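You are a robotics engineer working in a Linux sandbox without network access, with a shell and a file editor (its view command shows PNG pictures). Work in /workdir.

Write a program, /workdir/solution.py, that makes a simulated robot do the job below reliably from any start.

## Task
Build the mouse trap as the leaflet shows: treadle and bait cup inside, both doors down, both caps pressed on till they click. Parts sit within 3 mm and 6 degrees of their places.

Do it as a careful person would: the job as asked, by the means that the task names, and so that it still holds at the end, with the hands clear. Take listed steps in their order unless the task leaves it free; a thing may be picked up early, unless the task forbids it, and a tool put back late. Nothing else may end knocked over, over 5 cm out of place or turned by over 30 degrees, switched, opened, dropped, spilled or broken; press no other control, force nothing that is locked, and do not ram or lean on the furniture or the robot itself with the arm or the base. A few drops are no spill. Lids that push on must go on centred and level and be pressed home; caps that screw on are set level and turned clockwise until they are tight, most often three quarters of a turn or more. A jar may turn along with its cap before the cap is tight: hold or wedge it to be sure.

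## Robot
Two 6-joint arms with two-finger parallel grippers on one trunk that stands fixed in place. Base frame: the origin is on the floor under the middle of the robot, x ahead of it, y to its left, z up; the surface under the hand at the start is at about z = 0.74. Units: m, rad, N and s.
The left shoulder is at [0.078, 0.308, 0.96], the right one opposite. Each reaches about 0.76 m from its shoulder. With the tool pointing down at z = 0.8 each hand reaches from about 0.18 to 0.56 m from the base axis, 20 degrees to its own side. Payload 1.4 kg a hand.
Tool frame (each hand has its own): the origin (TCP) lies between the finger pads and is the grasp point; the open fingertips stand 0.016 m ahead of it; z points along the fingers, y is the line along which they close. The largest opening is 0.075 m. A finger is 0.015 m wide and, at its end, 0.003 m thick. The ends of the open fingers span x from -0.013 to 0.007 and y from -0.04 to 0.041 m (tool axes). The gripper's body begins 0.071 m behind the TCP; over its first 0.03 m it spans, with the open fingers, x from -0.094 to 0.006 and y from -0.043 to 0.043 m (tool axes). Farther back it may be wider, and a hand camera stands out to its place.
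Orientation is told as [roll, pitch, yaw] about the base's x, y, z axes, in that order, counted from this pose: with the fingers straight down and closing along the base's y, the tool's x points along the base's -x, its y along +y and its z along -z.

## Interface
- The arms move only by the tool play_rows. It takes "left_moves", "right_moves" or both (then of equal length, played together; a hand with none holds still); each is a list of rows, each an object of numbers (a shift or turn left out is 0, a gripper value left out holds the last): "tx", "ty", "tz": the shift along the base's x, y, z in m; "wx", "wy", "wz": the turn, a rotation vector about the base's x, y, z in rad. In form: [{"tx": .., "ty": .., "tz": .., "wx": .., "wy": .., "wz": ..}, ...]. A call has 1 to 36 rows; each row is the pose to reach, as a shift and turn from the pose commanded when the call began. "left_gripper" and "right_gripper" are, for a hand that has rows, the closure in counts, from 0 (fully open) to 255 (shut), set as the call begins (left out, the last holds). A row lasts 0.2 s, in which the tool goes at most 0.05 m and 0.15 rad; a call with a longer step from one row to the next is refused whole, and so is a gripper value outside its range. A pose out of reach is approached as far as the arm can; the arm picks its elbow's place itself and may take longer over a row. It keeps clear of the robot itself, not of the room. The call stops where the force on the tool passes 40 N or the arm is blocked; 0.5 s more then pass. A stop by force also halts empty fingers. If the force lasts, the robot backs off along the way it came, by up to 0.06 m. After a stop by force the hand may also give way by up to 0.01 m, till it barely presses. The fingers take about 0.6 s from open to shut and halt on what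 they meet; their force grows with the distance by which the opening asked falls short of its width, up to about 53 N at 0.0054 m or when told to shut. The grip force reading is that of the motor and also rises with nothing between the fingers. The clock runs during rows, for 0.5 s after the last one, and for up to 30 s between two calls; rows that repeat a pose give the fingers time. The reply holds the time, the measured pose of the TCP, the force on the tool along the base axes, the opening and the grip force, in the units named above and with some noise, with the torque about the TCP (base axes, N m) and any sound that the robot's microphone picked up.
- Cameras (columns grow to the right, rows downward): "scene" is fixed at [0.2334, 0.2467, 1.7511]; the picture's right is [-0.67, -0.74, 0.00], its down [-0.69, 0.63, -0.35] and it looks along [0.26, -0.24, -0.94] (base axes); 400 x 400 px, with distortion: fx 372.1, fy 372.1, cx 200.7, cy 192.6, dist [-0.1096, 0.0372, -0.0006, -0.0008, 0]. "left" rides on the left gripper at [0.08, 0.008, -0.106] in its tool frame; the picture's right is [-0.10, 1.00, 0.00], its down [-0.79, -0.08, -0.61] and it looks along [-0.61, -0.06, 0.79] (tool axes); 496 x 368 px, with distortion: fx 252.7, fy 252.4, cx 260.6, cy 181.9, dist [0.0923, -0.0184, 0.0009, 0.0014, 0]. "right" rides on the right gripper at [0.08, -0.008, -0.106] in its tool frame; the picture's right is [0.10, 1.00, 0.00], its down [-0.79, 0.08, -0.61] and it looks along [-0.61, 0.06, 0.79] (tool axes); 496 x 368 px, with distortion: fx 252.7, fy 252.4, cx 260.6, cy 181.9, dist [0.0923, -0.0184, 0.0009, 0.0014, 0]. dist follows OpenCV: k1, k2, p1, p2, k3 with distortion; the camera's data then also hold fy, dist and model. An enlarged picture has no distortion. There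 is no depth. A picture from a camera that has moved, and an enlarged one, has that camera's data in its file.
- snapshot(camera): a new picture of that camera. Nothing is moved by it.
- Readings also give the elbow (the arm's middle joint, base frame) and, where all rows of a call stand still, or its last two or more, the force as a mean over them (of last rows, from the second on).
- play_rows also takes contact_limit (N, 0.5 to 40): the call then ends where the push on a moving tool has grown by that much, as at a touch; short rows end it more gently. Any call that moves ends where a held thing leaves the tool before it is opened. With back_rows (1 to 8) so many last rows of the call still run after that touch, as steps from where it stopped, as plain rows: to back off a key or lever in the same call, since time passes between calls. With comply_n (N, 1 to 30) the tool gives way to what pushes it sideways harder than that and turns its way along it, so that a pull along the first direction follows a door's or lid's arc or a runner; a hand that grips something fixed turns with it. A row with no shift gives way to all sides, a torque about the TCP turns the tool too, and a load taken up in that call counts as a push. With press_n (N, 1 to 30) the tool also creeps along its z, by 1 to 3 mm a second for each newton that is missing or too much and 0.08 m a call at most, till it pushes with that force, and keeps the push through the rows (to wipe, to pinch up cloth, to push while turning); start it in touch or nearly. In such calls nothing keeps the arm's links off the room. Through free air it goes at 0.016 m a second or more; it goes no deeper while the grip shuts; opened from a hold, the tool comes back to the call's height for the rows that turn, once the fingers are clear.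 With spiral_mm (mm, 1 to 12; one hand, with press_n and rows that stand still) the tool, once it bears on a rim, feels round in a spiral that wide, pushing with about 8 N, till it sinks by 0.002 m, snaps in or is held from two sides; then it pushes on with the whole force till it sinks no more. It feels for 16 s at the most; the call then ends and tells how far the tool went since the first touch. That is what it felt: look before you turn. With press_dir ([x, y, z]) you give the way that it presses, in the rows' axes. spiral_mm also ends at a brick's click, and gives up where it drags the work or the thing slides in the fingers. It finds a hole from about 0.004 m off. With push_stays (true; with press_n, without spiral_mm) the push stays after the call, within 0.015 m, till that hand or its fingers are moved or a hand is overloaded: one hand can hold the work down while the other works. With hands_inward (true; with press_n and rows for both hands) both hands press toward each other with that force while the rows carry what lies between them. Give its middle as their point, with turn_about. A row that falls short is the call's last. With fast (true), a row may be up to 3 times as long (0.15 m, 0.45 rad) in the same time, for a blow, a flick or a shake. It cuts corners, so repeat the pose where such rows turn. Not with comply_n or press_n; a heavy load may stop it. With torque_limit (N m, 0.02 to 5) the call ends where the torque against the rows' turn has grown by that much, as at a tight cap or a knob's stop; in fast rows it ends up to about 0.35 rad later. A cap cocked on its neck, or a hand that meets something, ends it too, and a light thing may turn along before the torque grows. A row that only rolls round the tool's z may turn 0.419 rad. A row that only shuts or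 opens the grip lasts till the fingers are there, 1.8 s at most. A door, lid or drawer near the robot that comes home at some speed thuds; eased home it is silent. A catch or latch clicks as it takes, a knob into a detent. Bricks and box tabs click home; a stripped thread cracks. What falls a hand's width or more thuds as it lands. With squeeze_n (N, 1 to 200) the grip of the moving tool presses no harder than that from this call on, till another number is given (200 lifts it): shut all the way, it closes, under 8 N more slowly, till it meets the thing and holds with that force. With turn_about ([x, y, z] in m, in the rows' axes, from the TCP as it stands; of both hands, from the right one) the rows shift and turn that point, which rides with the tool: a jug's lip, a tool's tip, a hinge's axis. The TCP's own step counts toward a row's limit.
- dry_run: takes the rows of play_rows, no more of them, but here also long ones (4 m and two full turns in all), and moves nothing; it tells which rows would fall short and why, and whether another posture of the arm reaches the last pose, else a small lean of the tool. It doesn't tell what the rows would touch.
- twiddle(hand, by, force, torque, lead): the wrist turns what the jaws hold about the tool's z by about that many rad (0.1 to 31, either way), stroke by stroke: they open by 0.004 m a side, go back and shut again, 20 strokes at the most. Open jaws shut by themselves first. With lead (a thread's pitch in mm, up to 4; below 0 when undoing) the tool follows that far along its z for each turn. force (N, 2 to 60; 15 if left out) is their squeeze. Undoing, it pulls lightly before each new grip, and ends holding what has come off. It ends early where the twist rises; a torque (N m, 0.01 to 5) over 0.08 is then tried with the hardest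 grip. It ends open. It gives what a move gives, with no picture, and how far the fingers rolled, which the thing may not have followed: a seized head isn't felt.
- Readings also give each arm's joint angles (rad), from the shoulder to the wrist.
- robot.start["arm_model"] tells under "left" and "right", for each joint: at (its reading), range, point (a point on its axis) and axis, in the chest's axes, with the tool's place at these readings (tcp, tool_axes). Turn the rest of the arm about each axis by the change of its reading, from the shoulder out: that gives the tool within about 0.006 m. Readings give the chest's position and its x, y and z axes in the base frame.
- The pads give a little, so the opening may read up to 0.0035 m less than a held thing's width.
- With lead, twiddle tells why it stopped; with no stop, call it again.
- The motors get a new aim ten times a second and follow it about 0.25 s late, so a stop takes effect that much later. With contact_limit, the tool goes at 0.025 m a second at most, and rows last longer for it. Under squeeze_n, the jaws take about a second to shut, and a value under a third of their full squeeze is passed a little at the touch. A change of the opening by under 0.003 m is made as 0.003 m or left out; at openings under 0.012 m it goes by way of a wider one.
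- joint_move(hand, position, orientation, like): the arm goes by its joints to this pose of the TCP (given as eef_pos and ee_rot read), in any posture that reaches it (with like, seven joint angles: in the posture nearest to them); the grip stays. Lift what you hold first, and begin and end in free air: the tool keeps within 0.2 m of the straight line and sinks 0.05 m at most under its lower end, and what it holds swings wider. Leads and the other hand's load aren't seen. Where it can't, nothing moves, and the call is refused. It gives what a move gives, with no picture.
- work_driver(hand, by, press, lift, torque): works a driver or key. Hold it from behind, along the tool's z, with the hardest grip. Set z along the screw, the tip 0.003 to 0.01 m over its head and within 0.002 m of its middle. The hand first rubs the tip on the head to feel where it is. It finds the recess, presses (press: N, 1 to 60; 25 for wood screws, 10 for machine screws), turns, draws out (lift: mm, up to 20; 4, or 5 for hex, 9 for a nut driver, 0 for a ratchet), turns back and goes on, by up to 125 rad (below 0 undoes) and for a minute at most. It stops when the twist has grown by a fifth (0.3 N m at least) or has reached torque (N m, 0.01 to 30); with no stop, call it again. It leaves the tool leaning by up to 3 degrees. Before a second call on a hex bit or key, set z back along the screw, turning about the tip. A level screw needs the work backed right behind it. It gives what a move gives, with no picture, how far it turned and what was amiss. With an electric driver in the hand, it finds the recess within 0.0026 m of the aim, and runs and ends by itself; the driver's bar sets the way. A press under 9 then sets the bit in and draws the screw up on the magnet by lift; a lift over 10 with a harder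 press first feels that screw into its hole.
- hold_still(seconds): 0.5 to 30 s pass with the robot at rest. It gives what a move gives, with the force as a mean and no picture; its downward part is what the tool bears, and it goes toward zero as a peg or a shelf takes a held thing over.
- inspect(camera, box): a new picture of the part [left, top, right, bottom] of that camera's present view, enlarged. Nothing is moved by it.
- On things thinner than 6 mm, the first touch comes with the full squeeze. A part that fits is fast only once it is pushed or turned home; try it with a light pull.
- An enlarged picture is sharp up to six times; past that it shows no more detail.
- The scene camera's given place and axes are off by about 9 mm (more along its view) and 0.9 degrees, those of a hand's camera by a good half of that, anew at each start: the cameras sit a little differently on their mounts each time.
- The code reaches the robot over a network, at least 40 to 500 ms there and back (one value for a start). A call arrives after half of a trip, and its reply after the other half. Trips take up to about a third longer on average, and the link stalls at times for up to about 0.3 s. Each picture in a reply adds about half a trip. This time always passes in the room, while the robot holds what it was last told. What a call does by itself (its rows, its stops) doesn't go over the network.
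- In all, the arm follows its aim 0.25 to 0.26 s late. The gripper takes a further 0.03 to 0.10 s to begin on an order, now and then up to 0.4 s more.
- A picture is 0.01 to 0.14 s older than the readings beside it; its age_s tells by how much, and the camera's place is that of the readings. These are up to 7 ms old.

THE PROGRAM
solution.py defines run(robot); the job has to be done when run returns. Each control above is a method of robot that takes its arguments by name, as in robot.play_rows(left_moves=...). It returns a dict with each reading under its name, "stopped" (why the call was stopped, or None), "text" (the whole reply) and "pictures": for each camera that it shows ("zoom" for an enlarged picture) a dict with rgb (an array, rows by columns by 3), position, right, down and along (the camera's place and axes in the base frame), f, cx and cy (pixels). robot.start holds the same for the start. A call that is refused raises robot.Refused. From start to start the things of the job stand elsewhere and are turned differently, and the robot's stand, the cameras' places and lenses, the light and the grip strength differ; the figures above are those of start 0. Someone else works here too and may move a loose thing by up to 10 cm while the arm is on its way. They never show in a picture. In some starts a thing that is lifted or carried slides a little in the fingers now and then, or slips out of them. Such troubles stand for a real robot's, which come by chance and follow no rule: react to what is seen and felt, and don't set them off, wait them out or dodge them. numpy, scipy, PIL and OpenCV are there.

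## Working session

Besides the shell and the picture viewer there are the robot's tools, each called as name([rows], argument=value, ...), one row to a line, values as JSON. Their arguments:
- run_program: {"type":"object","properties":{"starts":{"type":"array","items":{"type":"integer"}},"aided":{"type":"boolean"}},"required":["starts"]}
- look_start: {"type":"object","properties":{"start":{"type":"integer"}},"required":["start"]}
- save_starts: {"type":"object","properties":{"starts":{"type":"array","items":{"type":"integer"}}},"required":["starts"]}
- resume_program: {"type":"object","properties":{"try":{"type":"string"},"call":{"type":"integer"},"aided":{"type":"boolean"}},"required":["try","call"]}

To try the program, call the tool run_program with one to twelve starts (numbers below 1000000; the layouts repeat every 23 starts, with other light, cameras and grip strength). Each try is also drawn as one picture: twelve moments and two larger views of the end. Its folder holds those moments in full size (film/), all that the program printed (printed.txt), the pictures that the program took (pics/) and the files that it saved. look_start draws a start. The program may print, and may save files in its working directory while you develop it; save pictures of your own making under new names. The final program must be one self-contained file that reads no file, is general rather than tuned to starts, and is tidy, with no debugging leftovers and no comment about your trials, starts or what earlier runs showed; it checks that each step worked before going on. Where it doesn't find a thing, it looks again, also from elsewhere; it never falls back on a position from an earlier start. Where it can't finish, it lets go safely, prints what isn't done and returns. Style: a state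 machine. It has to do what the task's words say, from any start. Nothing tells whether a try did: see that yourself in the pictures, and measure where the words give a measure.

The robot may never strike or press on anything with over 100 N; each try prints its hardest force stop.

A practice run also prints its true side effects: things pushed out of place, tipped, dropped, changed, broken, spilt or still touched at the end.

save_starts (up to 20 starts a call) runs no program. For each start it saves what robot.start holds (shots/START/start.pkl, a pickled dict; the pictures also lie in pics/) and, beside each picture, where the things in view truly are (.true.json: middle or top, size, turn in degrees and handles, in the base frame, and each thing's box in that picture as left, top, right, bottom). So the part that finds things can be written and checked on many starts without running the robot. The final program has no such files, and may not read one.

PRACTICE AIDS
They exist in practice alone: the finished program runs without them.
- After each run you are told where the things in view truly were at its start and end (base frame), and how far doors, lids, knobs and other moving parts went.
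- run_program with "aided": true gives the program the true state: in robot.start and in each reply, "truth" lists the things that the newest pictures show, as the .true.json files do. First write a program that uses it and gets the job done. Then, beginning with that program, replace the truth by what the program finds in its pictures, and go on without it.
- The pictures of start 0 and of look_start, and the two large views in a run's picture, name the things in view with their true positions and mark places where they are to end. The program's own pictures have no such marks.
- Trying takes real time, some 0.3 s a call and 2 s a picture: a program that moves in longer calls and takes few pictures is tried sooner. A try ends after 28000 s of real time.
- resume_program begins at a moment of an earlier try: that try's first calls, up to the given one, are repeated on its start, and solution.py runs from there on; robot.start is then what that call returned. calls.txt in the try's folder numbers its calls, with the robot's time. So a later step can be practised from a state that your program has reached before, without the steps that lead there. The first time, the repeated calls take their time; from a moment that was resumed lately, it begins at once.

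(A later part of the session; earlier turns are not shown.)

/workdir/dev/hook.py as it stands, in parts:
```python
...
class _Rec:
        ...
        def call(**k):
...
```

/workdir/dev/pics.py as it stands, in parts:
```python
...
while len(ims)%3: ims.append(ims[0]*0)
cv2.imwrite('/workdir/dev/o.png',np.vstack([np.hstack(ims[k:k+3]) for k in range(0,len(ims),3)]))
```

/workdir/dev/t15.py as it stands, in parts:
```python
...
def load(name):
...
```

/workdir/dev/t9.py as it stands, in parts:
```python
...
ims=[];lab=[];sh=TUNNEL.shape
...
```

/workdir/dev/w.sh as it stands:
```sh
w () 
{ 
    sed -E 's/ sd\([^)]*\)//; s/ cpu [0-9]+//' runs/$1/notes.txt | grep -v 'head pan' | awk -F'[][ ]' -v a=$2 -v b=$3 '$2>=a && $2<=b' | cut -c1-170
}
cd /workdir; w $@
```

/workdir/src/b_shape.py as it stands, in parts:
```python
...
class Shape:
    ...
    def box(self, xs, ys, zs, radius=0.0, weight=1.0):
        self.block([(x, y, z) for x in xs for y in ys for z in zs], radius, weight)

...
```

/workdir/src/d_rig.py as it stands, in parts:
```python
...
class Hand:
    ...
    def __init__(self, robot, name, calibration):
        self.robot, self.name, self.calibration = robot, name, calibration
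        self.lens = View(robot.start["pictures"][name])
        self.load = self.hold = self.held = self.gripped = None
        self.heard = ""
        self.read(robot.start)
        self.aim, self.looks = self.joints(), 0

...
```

```bash
cd /workdir/dev; cat > tl.py <<'E'
# tl.py RUN FROM TO hand: tool readings per call
import sys,pickle,glob,numpy as np
f=open(sorted(glob.glob('/workdir/runs/*'+sys.argv[1]))[-1]+'/log.pks','rb');a,b,h=int(sys.argv[2]),int(sys.argv[3]),sys.argv[4];n=-1;p0=None
while n<b:
    name,k,r=pickle.load(f);n+=1
    if n>=a and name=='play_rows':
        p=np.array(r[h+'_eef_pos']);p0=p if p0 is None else p0;m=k.get(h+'_moves',[{}])[-1]
        print(n,'cmd',np.round([1e3*m.get(t,0) for t in('tx','ty','tz')],1),len(k.get(h+'_moves',[])),'at',np.round((p-p0)*1e3,1),'rot',np.round(np.degrees(r[h+'_ee_rot']),1),'F',r[h+'_ft_force'],r.get('heard',''),(r['stopped'] or '')[:40])
print(p0)
E
python tl.py 035_start89 394 420 left; ./w.sh 035_start89 398 421 | grep -E "board|held" | cut -c1-120;  python tl.py 035_start84 296 311 right; ./w.sh 035_start84 296 314 | cut -c1-170
```

```text
394 cmd [-0.   0.  -4.4] 2 at [0. 0. 0.] rot [   0.2  -37.1 -101. ] F [0.0, 0.5, 0.0]  
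395 cmd [-0.   0.  -4.4] 2 at [-1.1  0.3 -4.4] rot [   0.2  -37.1 -101. ] F [-1.2, -0.1, -0.1]  
396 cmd [-0.   0.  -4.4] 2 at [-0.6 -0.3 -9.3] rot [   0.3  -37.1 -101.1] F [0.9, 1.3, -0.8]  
397 cmd [-0.   0.  -4.4] 2 at [ -0.5  -0.1 -12. ] rot [   0.2  -37.1 -100.9] F [-0.6, 0.9, 4.0]  
398 cmd [-0.   0.  -4.4] 2 at [ -1.   -0.9 -12.6] rot [  -0.2  -37.8 -100.5] F [-0.5, 0.0, 8.3]  
401 cmd [-3.   0.6 -0.1] 4 at [ -2.   -1.6 -12.5] rot [   0.5  -38.2 -101.1] F [1.5, 1.1, 8.9]  
402 cmd [-2.   0.4 -0. ] 4 at [ -2.3  -1.7 -12.5] rot [   0.8  -38.3 -101.2] F [1.0, 0.0, 7.2]  
403 cmd [-2.   0.4 -0. ] 4 at [ -3.   -1.9 -12.2] rot [   1.4  -38.4 -101.7] F [2.5, 1.2, 7.2]  
404 cmd [ 6.9 -1.4  0.1] 4 at [ -1.6  -1.9 -12.7] rot [   0.2  -38.  -100.9] F [-1.4, 2.0, 4.8]  
405 cmd [ 3.  -0.6  0.1] 4 at [  0.   -1.7 -12.9] rot [  -0.5  -37.8 -100.4] F [-1.9, 1.1, 5.2]  
406 cmd [ 2.  -0.4  0. ] 4 at [  0.5  -1.9 -13.2] rot [  -1.2  -38.  -100. ] F [-2.3, 2.1, 5.2]  
407 cmd [ 2.  -0.4  0. ] 4 at [  1.1  -1.6 -13.4] rot [ -1.6 -37.9 -99.9] F [-1.8, 1.3, 5.2]  
408 cmd [-7.1  1.2 -0.2] 3 at [ -2.   -3.1 -13.3] rot [   0.2  -38.2 -100.8] F [-1.5, 2.4, 6.9]  
411 cmd [-3.   0.6 -0.1] 4 at [ -2.7  -3.2 -12.5] rot [   1.   -38.3 -101.3] F [1.4, 0.3, 7.7]  
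412 cmd [-2.   0.4 -0.1] 4 at [ -3.   -3.2 -12.4] rot [   1.3  -38.4 -101.5] F [1.8, 0.2, 6.3]  
413 cmd [-2.   0.4 -0.1] 4 at [ -3.4  -3.  -12.4] rot [   1.9  -38.4 -102. ] F [1.9, -0.1, 8.0]  
414 cmd [ 6.9 -1.3  0.2] 4 at [ -0.9  -2.1 -13. ] rot [   0.6  -38.1 -101. ] F [-2.3, 1.1, 7.1]  
415 cmd [ 3.  -0.6  0.1] 4 at [ -0.4  -2.5 -13.1] rot [ 1.000e-01 -3.790e+01 -1.008e+02] F [-2.3, 2.0, 6.3]  
416 cmd [ 2.  -0.4  0.1] 4 at [  0.1  -2.7 -13.6] rot [  -0.6  -37.9 -100.5] F [-3.5, 3.0, 6.4]  
417 cmd [ 2.  -0.4  0.1] 4 at [  0.7  -3.  -13.7] rot [  -0.9  -37.9 -100.3] F [-2.1, 1.9, 5.7]  
418 cmd [-6.7  1.6 -0.2] 3 at [ -1.7  -4.  -13.2] rot [ 1.000e-01 -3.870e+01 -1.012e+02] F [1.2, -0.3, 9.5]  
[ 0.4342 -0.0484  0.8268]
[400 818s]  held #129 q0.74 n81 d(0.30 -0.48 0.04 | -0.57 -0.43 -0.09) w55.4 
[400 818s]  board #130 q0.63 n1051 d(1.18 -2.13 -2.37 | -0.19 0.35 -0.36) 
[410 833s]  held #131 q0.69 n61 d(0.17 -0.34 -0.42 | -0.43 0.14 0.46) w55.4 
[410 833s]  board #132 q0.72 n1058 d(2.21 -0.74 -1.33 | 0.12 0.53 -0.21) 
[420 848s]  held #133 q0.74 n60 d(0.12 -0.05 -0.37 | -0.29 0.22 0.67) w55.4 
[420 848s]  board #134 q0.72 n1057 d(1.75 -0.87 -2.08 | 0.01 0.48 -0.21) 
296 cmd [-172.3   23.6   20.2] 36 at [0. 0. 0.] rot [ 0.8  1.2 88.5] F [-0.1, -0.7, 1.0]  
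297 cmd [ -0.6  -0.1 -21.2] 2 at [ -1.7  -0.4 -19.5] rot [ 0.8  1.2 88.4] F [-0.7, 0.6, 0.8]  
298 cmd [-0.2 -2.5  3.2] 6 at [ -2.1  -3.8 -16.9] rot [ 0.5  1.7 88.3] F [-0.8, -0.2, -0.2]  
300 cmd [ 0.3  0.7 -0. ] 2 at [ -1.4  -3.4 -18.2] rot [ 0.8  0.6 88.6] F [-1.2, 0.0, 0.7]  
301 cmd [-0.1 -0.  -4.3] 2 at [ -1.7  -3.6 -20.9] rot [ 0.9  0.6 88.6] F [0.3, 0.0, 0.4]  
302 cmd [-0.1 -0.  -4.3] 2 at [ -1.9  -3.7 -25.9] rot [ 1.   0.6 88.6] F [-0.2, 0.0, 0.6]  
303 cmd [-0.1 -0.  -4.3] 2 at [ -2.1  -4.2 -29.2] rot [ 0.9  0.6 88.6] F [-1.0, 0.2, -0.2]  
304 cmd [-0.1 -0.  -4.3] 2 at [ -2.6  -3.7 -33.6] rot [ 0.9  0.6 88.6] F [0.0, 0.7, 1.1]  
305 cmd [-0.1 -0.  -4.2] 2 at [ -3.1  -3.8 -38.5] rot [ 0.9  0.6 88.7] F [0.0, 0.2, -0.2]  
306 cmd [-0.1 -0.  -4.2] 2 at [ -2.7  -3.7 -43.1] rot [ 0.9  0.6 88.6] F [0.3, 0.9, 1.3]  
307 cmd [-0.1 -0.  -4.2] 2 at [ -2.9  -4.2 -44.4] rot [ 1.2  1.  88.6] F [-1.1, 3.3, 24.5]  
308 cmd [-0.1 -0.  -4.2] 2 at [ -6.2  -4.8 -46.7] rot [ 1.9  1.2 88.6] F [-2.2, 3.4, 31.8]  
309 cmd [-0.1 -0.  -4.2] 2 at [ -3.2  -4.8 -44.2] rot [ 1.6  1.3 88.5] F [-0.4, 2.9, 22.1]  stopped in row 2 (right hand): the force
310 cmd [0. 0. 0.] 1 at [ -3.1  -4.8 -44.2] rot [ 1.5  1.3 88.6] F [-0.8, 2.5, 23.7]  
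311 cmd [0. 0. 0.] 7 at [ -7.1  -5.3 -46.5] rot [ 2.1  1.3 88.5] F [-1.3, 0.5, 1.1]  
[ 0.2703 -0.3092  0.8124]
[297 478s] SET_DOWN
[298 480s]  settle (-0.27 -0.90 1.53 | 0.19 0.56 0.20) looks 0
[299 480s]  held #47 q0.85 n126 d(-0.13 0.02 -0.13 | 0.12 -0.25 -0.01) w3.0 
[309 492s] STOP stopped in row 2 (right hand): the force on the tool passed its limit at 46 N (the readings are from after the
[309 492s]  descend 11.0 (-0.79 -1.67 10.96 | -0.67 0.47 0.04) lags [-0.2, 0.2, 0.3, -0.2, -0.6, 2.2, 4.3, 0.0] F [-0.4, 2.9, 22.1]
[309 492s] RELEASE
[311 495s]  grip 23.0 -> 23.0
[314 499s]  loose #48 q0.69 n195 d(0.07 0.02 -0.32 | -0.03 -0.08 -0.03) 
[314 499s] PLAN
[314 499s] MOVE treadle right lean 0 w4 cost 0.1 0.1 [ 0.2731 -0.302 ] -> seat
[314 499s] APPROACH
```

```bash
cd /workdir/dev; python tl.py 035_start89 720 745 left | cut -c1-110; cat > raw.py <<'E'
# raw.py RUN box(l,t,r,b in 0..1, upright) call... : enlarged crops of raw pictures
import sys,pickle,glob,cv2,numpy as np
run=sorted(glob.glob('/workdir/runs/*'+sys.argv[1]))[-1];box=[float(a) for a in sys.argv[2].split(',')];want=[int(a) for a in sys.argv[3:]];ims=[]
f=open(run+'/log.pks','rb');n=-1
while want:
    name,k,r=pickle.load(f);n+=1
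    if n>=want[0] and isinstance(r,dict) and r.get('pictures'):
        want.pop(0)
        for c,p in r['pictures'].items():
            im=cv2.imdecode(np.frombuffer(p['rgb'],np.uint8),1)[::-1,::-1,::-1];h,w=im.shape[:2];im=im[int(box[1]*h):int(box[3]*h),int(box[0]*w):int(box[2]*w)]
            s=750/im.shape[1];im=np.ascontiguousarray(np.clip(cv2.resize(im,None,fx=s,fy=s,interpolation=cv2.INTER_CUBIC)*1.7,0,255).astype(np.uint8))
            cv2.putText(im,f'{n}',(4,14),0,0.5,(255,255,255),2);ims.append(im)
H=min(i.shape[0] for i in ims);ims=[i[:H] for i in ims]
while len(ims)%2: ims.append(ims[0]*0)
cv2.imwrite('/workdir/dev/o.png',np.vstack([np.hstack(ims[k:k+2]) for k in range(0,len(ims),2)]))
E
python raw.py 035_start89 0.25,0.6,0.8,1 399 419 546 746
```

```text
720 cmd [-0.   0.  -4.5] 2 at [0. 0. 0.] rot [   1.7  -50.3 -102.2] F [0.3, -0.4, 0.5]  
721 cmd [-0.   0.  -4.5] 2 at [ 0.1 -0.3 -3.2] rot [   1.5  -50.5 -102.1] F [-2.0, 0.4, 1.6]  
722 cmd [-0.   0.  -4.5] 2 at [-0.9 -1.3 -4. ] rot [   1.1  -51.1 -101.7] F [0.3, 2.6, 5.9]  
725 cmd [-3.   0.5 -0.1] 4 at [-1.7 -2.8 -3.8] rot [   1.7  -51.6 -102.1] F [1.5, 1.7, 5.7]  
726 cmd [-2.   0.4 -0.1] 4 at [-2.2 -3.1 -3.8] rot [   2.2  -51.8 -102.5] F [0.7, 0.8, 7.3]  
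727 cmd [-2.   0.4 -0.1] 4 at [-2.8 -2.9 -3.5] rot [   3.   -51.8 -103.2] F [2.1, 2.1, 6.7]  
728 cmd [ 6.9 -1.3  0.2] 4 at [-1.2 -3.1 -4.5] rot [   1.1  -51.7 -101.7] F [-1.2, 3.3, 5.7]  
729 cmd [ 3.  -0.5  0.1] 4 at [-0.1 -3.2 -4.5] rot [ 1.000e-01 -5.170e+01 -1.009e+02] F [-2.1, 3.0, 5.3]  
730 cmd [ 2.  -0.4  0.1] 4 at [ 0.6 -2.8 -4.5] rot [  -0.7  -51.8 -100.4] F [-2.3, 2.6, 3.6]  
731 cmd [ 2.  -0.4  0.1] 4 at [ 1.  -3.2 -4.8] rot [  -1.3  -51.7 -100. ] F [-2.6, 2.8, 3.2]  
732 cmd [-6.9  1.6 -0.2] 3 at [-0.4 -3.4 -4.2] rot [   0.3  -51.8 -101.2] F [1.3, -0.2, 5.4]  
733 cmd [-0.   0.  -4.4] 2 at [-0.8 -3.6 -5.4] rot [ 1.00e-01 -5.19e+01 -1.01e+02] F [-2.0, 3.3, 9.6]  
736 cmd [-3.   0.6 -0.1] 4 at [-1.7 -4.2 -5.1] rot [   1.1  -52.3 -101.7] F [-0.3, 3.8, 9.1]  
737 cmd [-2.   0.4 -0.1] 4 at [-2.  -4.3 -5. ] rot [   1.3  -52.4 -102. ] F [2.0, 2.5, 9.1]  
738 cmd [-2.   0.4 -0.1] 4 at [-2.7 -4.4 -5. ] rot [   2.2  -52.4 -102.7] F [1.3, 2.3, 9.8]  
739 cmd [ 6.9 -1.3  0.2] 4 at [-1.1 -5.1 -5.7] rot [   0.2  -52.2 -101.2] F [-2.0, 4.0, 6.9]  
740 cmd [ 3.  -0.6  0.1] 4 at [-0.3 -5.2 -6. ] rot [  -0.8  -52.3 -100.4] F [-2.9, 3.8, 8.4]  
741 cmd [ 2.  -0.4  0.1] 4 at [ 0.5 -5.2 -6.1] rot [ -1.6 -52.3 -99.8] F [-2.4, 3.8, 7.4]  
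742 cmd [ 2.  -0.4  0.1] 4 at [ 0.9 -5.  -6.2] rot [ -2.  -52.3 -99.5] F [-2.3, 3.5, 8.0]  
743 cmd [-7.5 -1.4 -0.3] 3 at [ -2.4  -5.1 -11.3] rot [   1.   -53.8 -101.2] F [0.4, 1.9, 1.4]  
744 cmd [-0.   0.  -2.5] 2 at [ -1.9  -5.6 -12.3] rot [   1.2  -53.9 -101.4] F [-1.1, 2.6, 2.9]  
745 cmd [-0.   0.  -2.5] 2 at [ -2.   -6.9 -13.1] rot [   1.4  -54.2 -101.5] F [-0.1, 3.0, 5.1]  
[ 0.4338 -0.0537  0.8164]
```

View /workdir/dev/o.png

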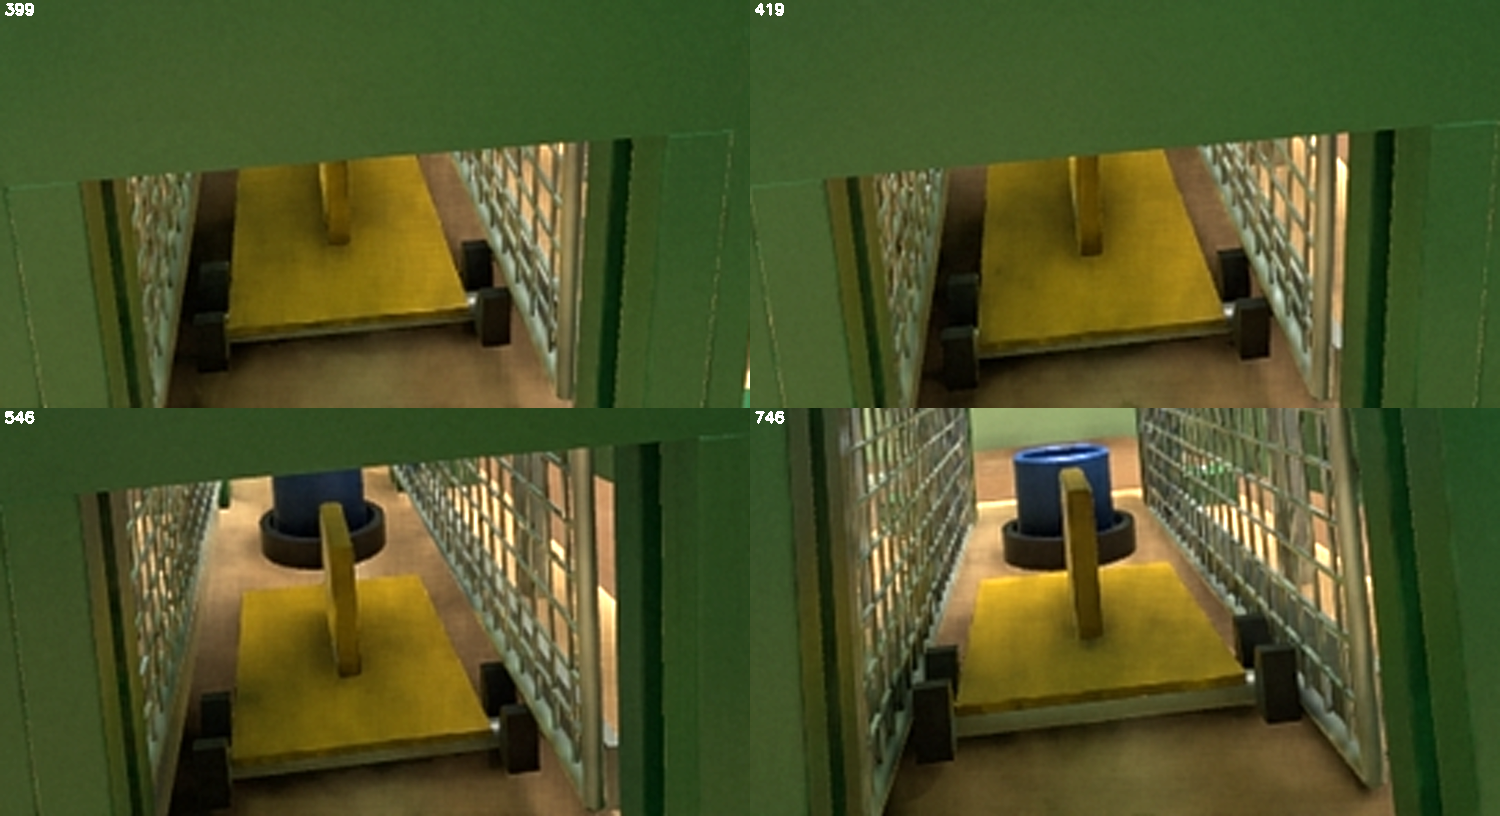

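```bash
cd /workdir; wc -l src/*.py; ls runs | tail -15; ls dev
```

```text
   177 src/a_geo.py
   325 src/b_shape.py
   267 src/c_vis.py
   270 src/d_rig.py
   196 src/e_kinds.py
   278 src/f_find.py
   184 src/g_world.py
   492 src/h_plan.py
   220 src/i_eyes.py
   567 src/j_job.py
  2976 total
034_start81
034_start82
034_start83
035_start100
035_start101
035_start103
035_start74
035_start75
035_start76
035_start84
035_start85
035_start86
035_start88
035_start89
035_start90
a.txt
b.txt
build.sh
cal.pkl
cl.py
col.py
dbg.py
e1.py
ed.py
ev.sh
fr.py
hook.py
inject.py
jams.py
lay.png
lay.py
lib.py
mos.py
n.sh
o.png
o2.png
old
ov.py
p.py
p1.py
pics.py
pm.py
prep.py
raw.py
rp.py
sh.py
st.py
sv
t1.py
t10.py
t11.py
t12.py
t13.py
t14.py
t15.py
t16.py
t17.py
t18.py
t19.py
t2.py
t20.py
t21.py
t22.py
t23.py
t24.py
t25.py
t26.py
t27.py
t28.py
t29.py
t3.py
t4.py
t5.py
t6.py
t7.py
t8.py
t9.py
tl.py
trace.py
w.sh
wl.py
x1.py
x2.py
x3.py
x4.py
x5.py
x_drag.py
x_fr.py
x_gl.py
x_look.py
x_pivot.py
x_tun.py
xh.py
```

```bash
cd /workdir; cat src/j_job.py
```

```text
# ---------------------------------------------------------------- the state machine

MOST_TROUBLES, MOST_PLANS, MOST_SEARCHES = 14, 60, 5
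# Where a part is tried, in mm away from the camera and aside, each time that it has caught on something.
PROBES = [(0, 0), (0, 0), (1.2, 0), (-1.2, 0), (0, 0), (0, 1), (0, -1), (2.4, 0), (-2.4, 0), (0, 0)]
PRESSES, FIRM, LIGHT = (3, 7, 11, 15, 21, 28), 11, 3
HEADINGS = {"left": (0, 0.5, 1.0), "right": (0, 0.5)}


def square(middle, dx, dy):
    """The corners of a patch of the table."""
    return np.array([(middle[0] + x, middle[1] + y, TABLE_Z) for x in (-dx, dx) for y in (-dy, dy)])


def offset(shape, A, B):
    """How far the lower corners of a shape lie apart at two poses: sideways at most, and in height on average."""
    foot = shape.hull[shape.hull[:, 2] < shape.low[2] + 3 * MM]
    if np.ptp(foot, axis=0).max() < 0.03:
        foot = foot.mean(0, keepdims=True)
    d = apply(A, foot) - apply(B, foot)
    return np.linalg.norm(d[:, :2], axis=1).max(), d[:, 2].mean()


class Job:
    """Each state is a method that returns the next state. A state that cannot go on raises Trouble.

    pick and place are the holds of the present move, and busy is the one of them that is being worked on.
    exit is the way on which the load leaves where it is, and goal is its seat as the hand's camera sees it.
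    """

    def __init__(self, robot):
        self.robot, self.world = robot, World()
        self.calibration = Calibration(View(robot.start["pictures"]["scene"]).T)
        self.hands = [Hand(robot, name, self.calibration) for name in SIDE]
        self.eyes = Eyes(robot, self.world, self.hands, self.calibration)
        self.planner = Planner(self.world, self.hands)
        self.pick = self.place = self.busy = self.goal = self.exit = None
        self.troubles = self.jams = self.plans = self.reroutes = self.searches = 0
        self.calibrated, self.pressed = False, set()

    def run(self):
        state = self.locate
        while state:
            try:
                state = state()
            except (Trouble, self.robot.Refused) as trouble:
                print(f"{state.__name__}: {trouble}")
                self.troubles += 1
                state = self.recover if self.troubles <= MOST_TROUBLES else self.give_up

    # ------------------------------------------------------------ moves that several states share

    def other(self, hand):
        return self.hands[hand is self.hands[0]]

    def route(self, hand, start, goal):
        way = self.world.route(hand, start, goal, self.other(hand))
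        if way is None:
            raise Trouble("there is no clear way")
        return way

    def travel(self, hand, goal):
        hand.travel(self.route(hand, hand.joints(), goal), 0.04)

    def way_out(self, hand):
        """Joint angles that take the hand, with what it holds, up above all that stands on the table."""
        height = SAFE_Z + 0.02 - min(lowest(shape, hand.tool() @ at) for shape, at in hand.bodies())
        if height < 0.005:
            return [hand.joints()]
        ways = (way_up(hand, hand.tool(), share * height, height, 0) for share in (0.9, 0.6, 0.3, 0.1))
        return next(filter(None, ways), [hand.joints() + 0.4 * (resting(0) - hand.joints()) * [0, 1, 1, 1, 0, 0]])

    def back_off(self, hand):
        if np.abs(self.way_out(hand)[-1] - hand.joints()).max() > 0.001:
            hand.relax()
            hand.travel(self.way_out(hand), 0.008)

    def bring(self, place, way_out):
        """Takes the load from here, by the way out, to above its place, as low as the things under it allow."""
        hand = place.hand
        way = [*way_out, *self.route(hand, way_out[-1], place.upper[-1]), *([] if place.seat else place.way[:-6:-1])]
        hand.travel(self.world.lowered(hand, way), 0.022)

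    def park(self, hand, posture=None):
        if posture is None:
            posture = self.world.parking(hand.name)
        if np.abs(hand.joints() - posture).max() < 0.12:
            return
        if self.world.board:
            self.travel(hand, posture)
        else:
            hand.travel([posture], 0.04)

    def scene_views(self):
        """Views of the scene camera, the arms standing each time where they hide least of what is not yet seen."""
        eye = self.calibration.scene()[:3, 3]
        x, y = np.mgrid[0.2:0.72:0.03, -0.5:0.55:0.03].reshape(2, -1)
        rays = unit(np.c_[x, y, np.full(len(x), TABLE_Z)] - eye)
        for _ in range(3):
            unseen = np.zeros(len(rays), bool)
            for hand in sorted(self.hands, key=lambda hand: -np.abs(hand.joints() - REST)[1:].sum()):
                centres = balls(hand.name, np.array([resting(heading) for heading in HEADINGS[hand.name]]))
                hidden = (np.linalg.norm(np.cross(centres[:, :, None] - eye, rays), axis=-1) < RADII[:, None] + 0.03).any(1)
                best = np.argmin(hidden.sum(1))
                self.park(hand, resting(HEADINGS[hand.name][best]))
                unseen |= hidden[best]
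            yield self.eyes.scene_view()
            rays = rays[unseen]

    def lookouts(self, hand, points, count):
        """Takes the hand to postures from which its camera sees these points, and yields it at each."""
        self.park(self.other(hand))
        for q in self.planner.viewpoints(hand, points, count, self.other(hand)):
            self.travel(hand, q)
            yield hand

    def nearest_first(self, point):
        return sorted(self.hands, key=lambda hand: np.linalg.norm(arm_base(hand.name) - point))

    def board_lookouts(self, count):
        board = self.world.board
        for hand in self.nearest_first(board.T[:3, 3]):
            yield from self.lookouts(hand, apply(board.T, board.shape.corners[0]), count)

    def hand_views(self):
        """Views of the hands' cameras over all of the table."""
        for hand in self.hands:
            for x, y in (0.35, 0.12), (0.6, 0.12), (0.55, 0.4), (0.28, 0.45):
                for _ in self.lookouts(hand, square((x, y * SIDE[hand.name]), 0.1, 0.15), 1):
                    yield self.eyes.hand_view(hand)

    def hunting_grounds(self, lost):
        """Where a lost part may be: where it was last, and where the scene camera shows its colour."""
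        world, kind = self.world, lost.kind
        grounds = [] if lost.T is None else [apply(lost.T, lost.shape.middle)]
        yield from grounds
        for view, camera in self.scene_views():
            sight = Sight(view, camera, world.table, world.of(LEAFLET, BOARD, *PARTS))
            for place, _ in sight.spots(kind, sight.evidence(kind, kind.look.gloss / 2))[:2]:
                if all(np.linalg.norm((place - other)[:2]) > 0.06 for other in grounds):
                    grounds.append(place)
                    yield place

    def unconfirmed(self, seats):
        """Those of the filled seats whose parts the hands' cameras do not show in them."""
        lookouts = self.board_lookouts(2)
        while seats and (hand := next(lookouts, None)):
            seats = [seat for seat in seats if not self.eyes.sees_seated(hand, seat, self.world.built[seat])]
        return seats

    def astray(self):
        """Whether the load has slid in the fingers, or its seat has moved, too far for the planned way."""
        place = self.place
        slid, turned = gap(PAD, place.hand.hold @ place.grip.G @ PAD)
        moved, swung = gap(self.world.board.T @ place.local, place.T) if place.seat else (0, 0)
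        return slid > 5 * MM or turned > 6 * DEG or moved > 12 * MM or swung > 8 * DEG

    def sight_goal(self, free=True):
        """Measures the held thing and the board, and from them where the thing has to go."""
        hand = self.place.hand
        seen = self.eyes.measure_board(hand, [hand.picture(), self.eyes.measure_held(hand)], learn=free)
        if seen is None:
            raise Trouble("the board is not seen")
        if free and hand.load.quality < 0.3:
            raise Trouble(f"the {hand.load.kind.name} is not seen in the fingers")
        hand.reckon(seen @ self.place.local @ inv(self.goal), free)
        self.goal = seen @ self.place.local

    def off_goal(self):
        hand = self.place.hand
        return offset(hand.load.shape, hand.tool() @ hand.hold, self.goal)

    # ------------------------------------------------------------ getting to know the table

    def locate(self):
        self.world.forget(self.world.board or Thing(BOARD, None))
        self.world.board = None
        for view, camera in self.scene_views():
            self.eyes.find_leaflet(view, camera)
            if (self.world.board or self.eyes.find_board(view, camera)) and self.world.of(LEAFLET):
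                return self.calibrate
        raise Trouble("the board or the leaflet is not found")

    def calibrate(self):
        board = self.world.board
        for hand in self.hands:
            self.park(self.other(hand))
            fingers = good = 0
            for width in OPEN, 0.05, 0.025:
                hand.grip(width)
                fingers += self.eyes.measure_fingers(hand)
            for _ in self.lookouts(hand, apply(board.T, board.shape.corners[0]), 9):
                view = hand.picture(apply(board.T, board.shape.hull), 20 if good > 1 else 60)
                good += self.eyes.measure_board(hand, [view], 0.1) is not None
                fingers = fingers or self.eyes.measure_fingers(hand)
                if good == 5:
                    break
            if good < 3 or not fingers:
                raise Trouble("the hand's camera does not find the board or the fingers")
            self.eyes.settle_flip(hand)
        self.calibrated = True
        self.world.table.start_anew()
        view, camera = next(self.scene_views())
        self.eyes.find_leaflet(view, camera)
        self.eyes.take_stock(view, camera)
        return self.survey

    def survey(self):
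        """Looks for the missing parts, standing on the table. Those that are not found may have fallen."""
        for views in self.scene_views(), self.hand_views():
            while self.world.missing() and (lookout := next(views, None)):
                self.eyes.take_stock(*lookout)
        self.world.presume_fallen()
        return self.plan

    def hunt(self):
        """Looks for a part that may have fallen."""
        world = self.world
        lost = world.lost.pop(0)
        kind, seats = lost.kind, [seat for seat in world.open_seats() if seat.kind is lost.kind]
        for ground in self.hunting_grounds(lost):
            for hand in self.nearest_first(ground):
                sights = [self.eyes.close_sight(hand, kind) for _ in self.lookouts(hand, square(ground, 0.07, 0.07), 3)]
                sights = [sight for sight in sights if sight.wood is not None]
                likely = [world.board.T @ seat.T @ R for seat in seats for R in kind.turns[:2]]
                T = Hunt(kind, sights, world.of(LEAFLET, BOARD, *PARTS)).search(ground, likely) if len(sights) > 1 else None
                if T is not None:
                    local = inv(world.board.T) @ T
                    seat = next((seat for seat in seats if seat.takes(local)), None)
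                    if seat and (kind is not CAP or seat in self.pressed):
                        world.build_in(seat, local)
                    else:
                        world.add(kind, kind.at_rest(T))
                    return self.plan
        return self.seek_anew(f"The {kind.name} is nowhere to be seen.")

    def seek_anew(self, reason):
        print(reason)
        self.searches += 1
        return self.plan if self.searches < MOST_SEARCHES else self.give_up

    def find_board(self):
        """After a trouble: makes sure where the board and the loose parts are."""
        loads = [hand.load for hand in self.hands if hand.load]
        if self.world.board in loads:
            return self.reroute
        for view, camera in self.scene_views():
            if self.eyes.find_board(view, camera):
                break
        self.eyes.audit(view, camera, [thing for thing in self.world.of(*PARTS) if thing not in loads])
        self.calibration.loosen_board(3 * MM)
        if loads:
            return self.reroute
        if not any(self.eyes.measure_board(hand, [hand.picture()], 0.05) is not None for hand in self.board_lookouts(2)):
            raise Trouble("the board is not seen")
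        return self.verify

    def verify(self):
        """Looks over the parts that are built in, as long as the tunnel does not shut them in."""
        if not any(seat.kind is TUNNEL for seat in self.world.built):
            for seat in self.unconfirmed(list(self.world.built)):
                self.world.reopen(seat)
        return self.plan

    # ------------------------------------------------------------ moving one thing

    def plan(self):
        if not self.world.open_seats():
            return self.review
        if self.world.lost:
            return self.hunt
        if self.world.missing():
            return self.survey
        self.plans += 1
        if self.plans == MOST_PLANS:
            return self.give_up
        move, kind = self.planner.next_move(), self.world.open_seats()[0].kind
        if not move:
            for thing in self.world.of(kind):
                self.world.miss(thing)
            return self.seek_anew(f"There is no way to fetch the {kind.name}.")
        self.pick, self.place = move
        return self.approach

    def approach(self):
        pick, hand, thing = self.pick, self.pick.hand, self.pick.thing
        self.busy, self.reroutes = pick, 0
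        self.world.move(thing, pick.T)
        self.park(self.other(hand))
        hand.grip(pick.opening)
        self.travel(hand, pick.way[-1])
        if thing is self.world.board:
            if self.eyes.measure_board(hand, [hand.picture()], 0.1) is None:
                return self.find_board
        elif not self.eyes.find_again(hand, thing) and thing.kind.stands(thing.T):
            self.world.miss(thing)
            return self.plan
        distance, angle = gap(thing.T, pick.T)
        if distance > 0.025 or angle > 15 * DEG or self.world.missing():
            return self.plan
        if distance > 5 * MM or angle > 6 * DEG:
            again = self.planner.hold(hand, thing, pick.grip, thing.T)
            if not again or again.blockers or gap(again.T, pick.T)[1] > 20 * DEG:
                return self.withdraw
            self.pick = self.busy = again
        return self.grasp

    def grasp(self):
        pick, hand, thing = self.pick, self.pick.hand, self.pick.thing
        above, goal, via = shift(z=pick.rise), thing.T @ pick.grip.G, pick.upper[::-1]
        for _ in range(4):
            hand.settle(above @ goal, via)
            seen, via = self.eyes.measure_loose(hand, thing), []
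            if seen is None and not thing.kind.stands(thing.T):
                self.world.lose(thing)
            if seen is None or gap(thing.T, pick.T)[0] > 12 * MM or gap(thing.T, pick.T)[1] > 15 * DEG:
                return self.withdraw
            hand.reckon(seen @ pick.grip.G @ inv(goal))
            goal = seen @ pick.grip.G
            if gap(hand.tool(), above @ goal)[0] < 2 * MM:
                break
        if self.place.track:
            hand.descend(shift(z=-0.01) @ goal)
            return self.drag
        if hand.descend(goal) > 3 * MM:
            raise Trouble(f"the fingers do not get down to the {thing.kind.name}")
        hand.grip(0, thing.kind.squeeze)
        if not max(pick.grip.width - 4.5 * MM, pick.grip.width / 3) < hand.width < pick.grip.after.width + 4 * MM:
            hand.grip(pick.opening)
            raise Trouble(f"the fingers do not hold the {thing.kind.name} as they should")
        slip = log6(inv(hand.tool() @ PAD) @ goal @ PAD) * [1, 0, 1, 0, 1, 0]
        hand.take(thing, PAD @ exp6(slip) @ inv(PAD) @ inv(pick.grip.after.G))
        self.busy, self.jams = self.place, 0
        if thing.kind is CAP and self.place.seat and gap(thing.T, self.place.T)[0] < 7 * MM:
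            self.goal = thing.kind.like(self.place.T, thing.T)
            self.place.local = inv(self.world.board.T) @ self.goal
            return self.press
        return self.lift

    def drag(self):
        """Draws a thing along the table under the shut fingers, which keep a light push on it unless they slide off."""
        place, hand, thing = self.place, self.place.hand, self.place.thing
        start, touch = hand.aimed(), hand.tool()[2, 3]
        for moved in place.track:
            hand.glide(shift(z=(hand.tool() - start)[2, 3] - 6 * MM) @ moved @ start)
            if hand.tool()[2, 3] < touch - 8 * MM:
                break
        else:
            thing.T = place.track[-1] @ thing.T
        hand.relax()
        hand.rise(place.rise, place.upper)
        self.planner.failed.append(self.pick)
        if not self.eyes.find_again(hand, thing):
            self.world.lose(thing)
        return self.plan

    def withdraw(self):
        self.planner.failed.append(self.pick)
        self.pick.hand.travel(self.pick.upper, 0.02)
        return self.plan

    def lift(self):
        pick, hand = self.pick, self.pick.hand
        hand.rise(pick.rise)
        self.eyes.measure_held(hand)
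        self.exit = pick.upper
        return self.carry

    def reroute(self):
        """Plans anew for the thing in the fingers. If that has happened often, the thing is put down."""
        pick, seat = self.pick, (self.place.onward or self.place).seat
        self.eyes.measure_held(pick.hand)
        self.exit = self.way_out(pick.hand)
        self.reroutes += 1
        place = self.reroutes < 6 and self.planner.reroute(pick, seat if self.reroutes < 3 else None)
        if not place:
            print(f"There is no place for the {pick.thing.kind.name}.")
            return self.give_up
        self.busy = self.place = place
        self.jams = 0
        return self.carry

    def carry(self):
        place, hand = self.place, self.place.hand
        if self.astray():
            return self.reroute
        self.bring(place, self.exit)
        if not place.seat:
            return self.set_down
        if (self.eyes.measure_board(hand, [hand.picture()], 0.1) is None
                and hand.sees_little(self.world.board, hand.tool(), hand.load, hand.hold) < 0.5):
            raise Trouble("the board is not seen")
        self.eyes.measure_held(hand)
        if self.astray():
            return self.reroute
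        self.goal = self.world.board.T @ place.local
        hand.settle(shift(z=place.rise - 0.005) @ self.goal @ inv(hand.hold), place.upper[::-1])
        self.sight_goal()
        return self.line_up

    def set_down(self):
        place, hand = self.place, self.place.hand
        hand.settle(shift(z=place.rise) @ place.T @ inv(hand.hold))
        hand.reckon(np.eye(4))
        self.eyes.measure_held(hand)
        if self.astray():
            return self.reroute
        if place.swung:
            return self.pivot
        hand.descend(shift(z=-12 * MM) @ place.T @ inv(hand.hold))
        return self.release

    def pivot(self):
        """Swings a door in the lightly shut fingers, its foot on the table, till it lies along them."""
        place, swung, hand = self.place, self.place.swung, self.place.hand
        start = place.T @ inv(hand.hold)
        sweep = (swung.T @ swung.grip.G - place.T @ place.grip.G)[:3, 3]
        hand.descend(shift(z=3 * MM) @ start)
        hand.grip(0, LIGHT)
        way = [shift(*sweep * [share, share, (share + 3 * share ** 2) / 4]) @ start for share in np.linspace(0, 1, 7)]
        hand.go(hand.steps([hand.solve(T) for T in way + way[-1:] * 2], STEP))
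        hand.grip(0)
        hand.take(place.thing, inv(way[-1]) @ swung.T)
        hand.trust(hand.hold, 2, 3)
        self.pick, self.place, self.busy = swung, place.onward, place.onward
        return self.lift

    def line_up(self):
        place, hand = self.place, self.place.hand
        for _ in range(5):
            if self.astray():
                return self.reroute
            hand.settle(shift(z=place.seat.gate) @ self.goal @ inv(hand.hold))
            self.sight_goal()
            if hand.looks >= 3 and self.off_goal()[0] < 1.5 * MM:
                break
        return self.insert

    def insert(self):
        """Lowers the part into its seat. Where it catches on something low down, it is slid about till it sinks."""
        place, hand = self.place, self.place.hand
        away = unit((self.goal - hand.camera())[:3, 3] * [1, 1, 0])
        farther, aside = np.array(PROBES[self.jams]) * MM
        lead, down = farther * away + aside * np.cross(Z, away), (2 if place.seat.kind is CAP else -3) * MM
        for tries_left in 2, 1, 0:
            hand.descend(shift(*(lead + down * Z)) @ self.goal @ inv(hand.hold))
            self.sight_goal(free=False)
            side, height = self.off_goal()
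            if place.seat.kind is CAP and height < 7 * MM:
                return self.press
            if height < 2.5 * MM:
                return self.release
            if height > place.seat.gate - 0.02 or side > 6 * MM or not tries_left:
                return self.unjam
            hand.feel(-np.copysign(1, (inv(self.goal) @ hand.tool() @ hand.hold)[1, 3]) * self.goal[:3, 1])

    def unjam(self):
        place, hand = self.place, self.place.hand
        self.jams += 1
        if self.jams == len(PROBES):
            raise Trouble(f"the {place.seat.kind.name} does not go into its place")
        hand.relax()
        hand.rise((self.goal @ inv(hand.hold) - hand.aimed())[2, 3] + place.seat.gate + 3 * MM)
        hand.trust(hand.hold, 0.6, 0.5)
        self.calibration.loosen_board(MM)
        return self.line_up

    def press(self):
        """Pushes a cap on, harder and harder, till it clicks."""
        hand = self.place.hand
        for force in PRESSES:
            if not hand.press(self.goal @ inv(hand.hold), force) or "snap" in hand.heard and force >= FIRM:
                break
        hand.relax()
        if "snap" not in hand.heard:
            self.sight_goal(free=False)
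            if self.off_goal()[1] > 1.2 * MM:
                return self.unjam
        self.pressed.add(self.place.seat)
        return self.release

    def release(self):
        place, hand, thing, world = self.place, self.place.hand, self.place.thing, self.world
        hand.relax()
        thing.T, hand.load, self.busy = hand.tool() @ hand.hold, None, None
        standing = thing.kind.stands(place.T) and thing.T[2, 2] > 0.95
        if standing:
            thing.T = thing.kind.levelled(thing.T)
        if thing is world.board:
            self.planner.board_moves += 1
            self.calibration.set_board(BOARD.levelled(thing.T), 4 * MM)
        elif not standing or thing.kind is DOOR:
            world.lose(thing)
        hand.grip(place.opening)
        if place.clear is not None:
            hand.glide(hand.aimed() @ place.clear)
        if place.seat:
            hand.rise(0.03)
            return self.check
        hand.rise(place.rise, place.upper)
        if thing is world.board:
            if self.eyes.measure_board(hand, [hand.picture()], 0.03) is None:
                return self.find_board
            return self.verify
        if thing in world.things and not self.eyes.find_again(hand, thing):
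            world.lose(thing)
        return self.plan

    def check(self):
        place, hand, world = self.place, self.place.hand, self.world
        self.calibration.loosen_board(0.3 * MM)
        seated = self.eyes.sees_seated(hand, place.seat, place.local)
        if seated:
            world.lost.remove(place.thing)
            world.build_in(place.seat, place.local)
        hand.rise(place.rise - 0.03, place.upper)
        if not seated:
            raise Trouble(f"the {place.seat.kind.name} is not seen in its place")
        return self.verify if [seat.kind for seat in world.open_seats()[:1]] == [TUNNEL] else self.plan

    # ------------------------------------------------------------ troubles and ending

    def recover(self):
        for hand in self.hands:
            if hand.dropped():
                thing, hand.load, self.busy = hand.load, None, None
                thing.T = hand.tool() @ hand.hold
                if thing is self.world.board:
                    thing.T = BOARD.levelled(thing.T)
                    self.calibration.set_board(thing.T, 0.02)
                else:
                    self.world.lose(thing)
            self.back_off(hand)
        if self.busy:
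            self.planner.failed.append(self.busy)
            self.busy = None
        return self.find_board if self.calibrated else self.locate

    def review(self):
        amiss = self.unconfirmed([seat for seat in self.world.built if seat.kind not in (TREADLE, CUP)])
        for hand in self.hands:
            with suppress(Trouble, self.robot.Refused):
                self.park(hand)
        print("Not seen in place at the last look: " + ", ".join(seat.kind.name for seat in amiss) if amiss
              else "The trap is built.")

    def give_up(self):
        """Puts down what is held, takes the hands away and tells what is left to do."""
        for hand in self.hands:
            if hand.load and not hand.dropped():
                with suppress(Trouble, self.robot.Refused):
                    hand.relax()
                    self.bring(self.planner.reroute(self.pick, None) or self.pick, self.way_out(hand))
                with suppress(Trouble, self.robot.Refused):
                    hand.descend(shift(z=-0.012) @ laid(hand.load.shape, hand.tool() @ hand.hold) @ inv(hand.hold))
            with suppress(Trouble, self.robot.Refused):
                opening, hand.load = hand.width + 0.015 * bool(hand.load), None
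                hand.relax()
                hand.grip(opening)
                self.back_off(hand)
        print("Not built in:", ", ".join(seat.kind.name for seat in self.world.open_seats()) or "nothing")


def run(robot):
    Job(robot).run()
```

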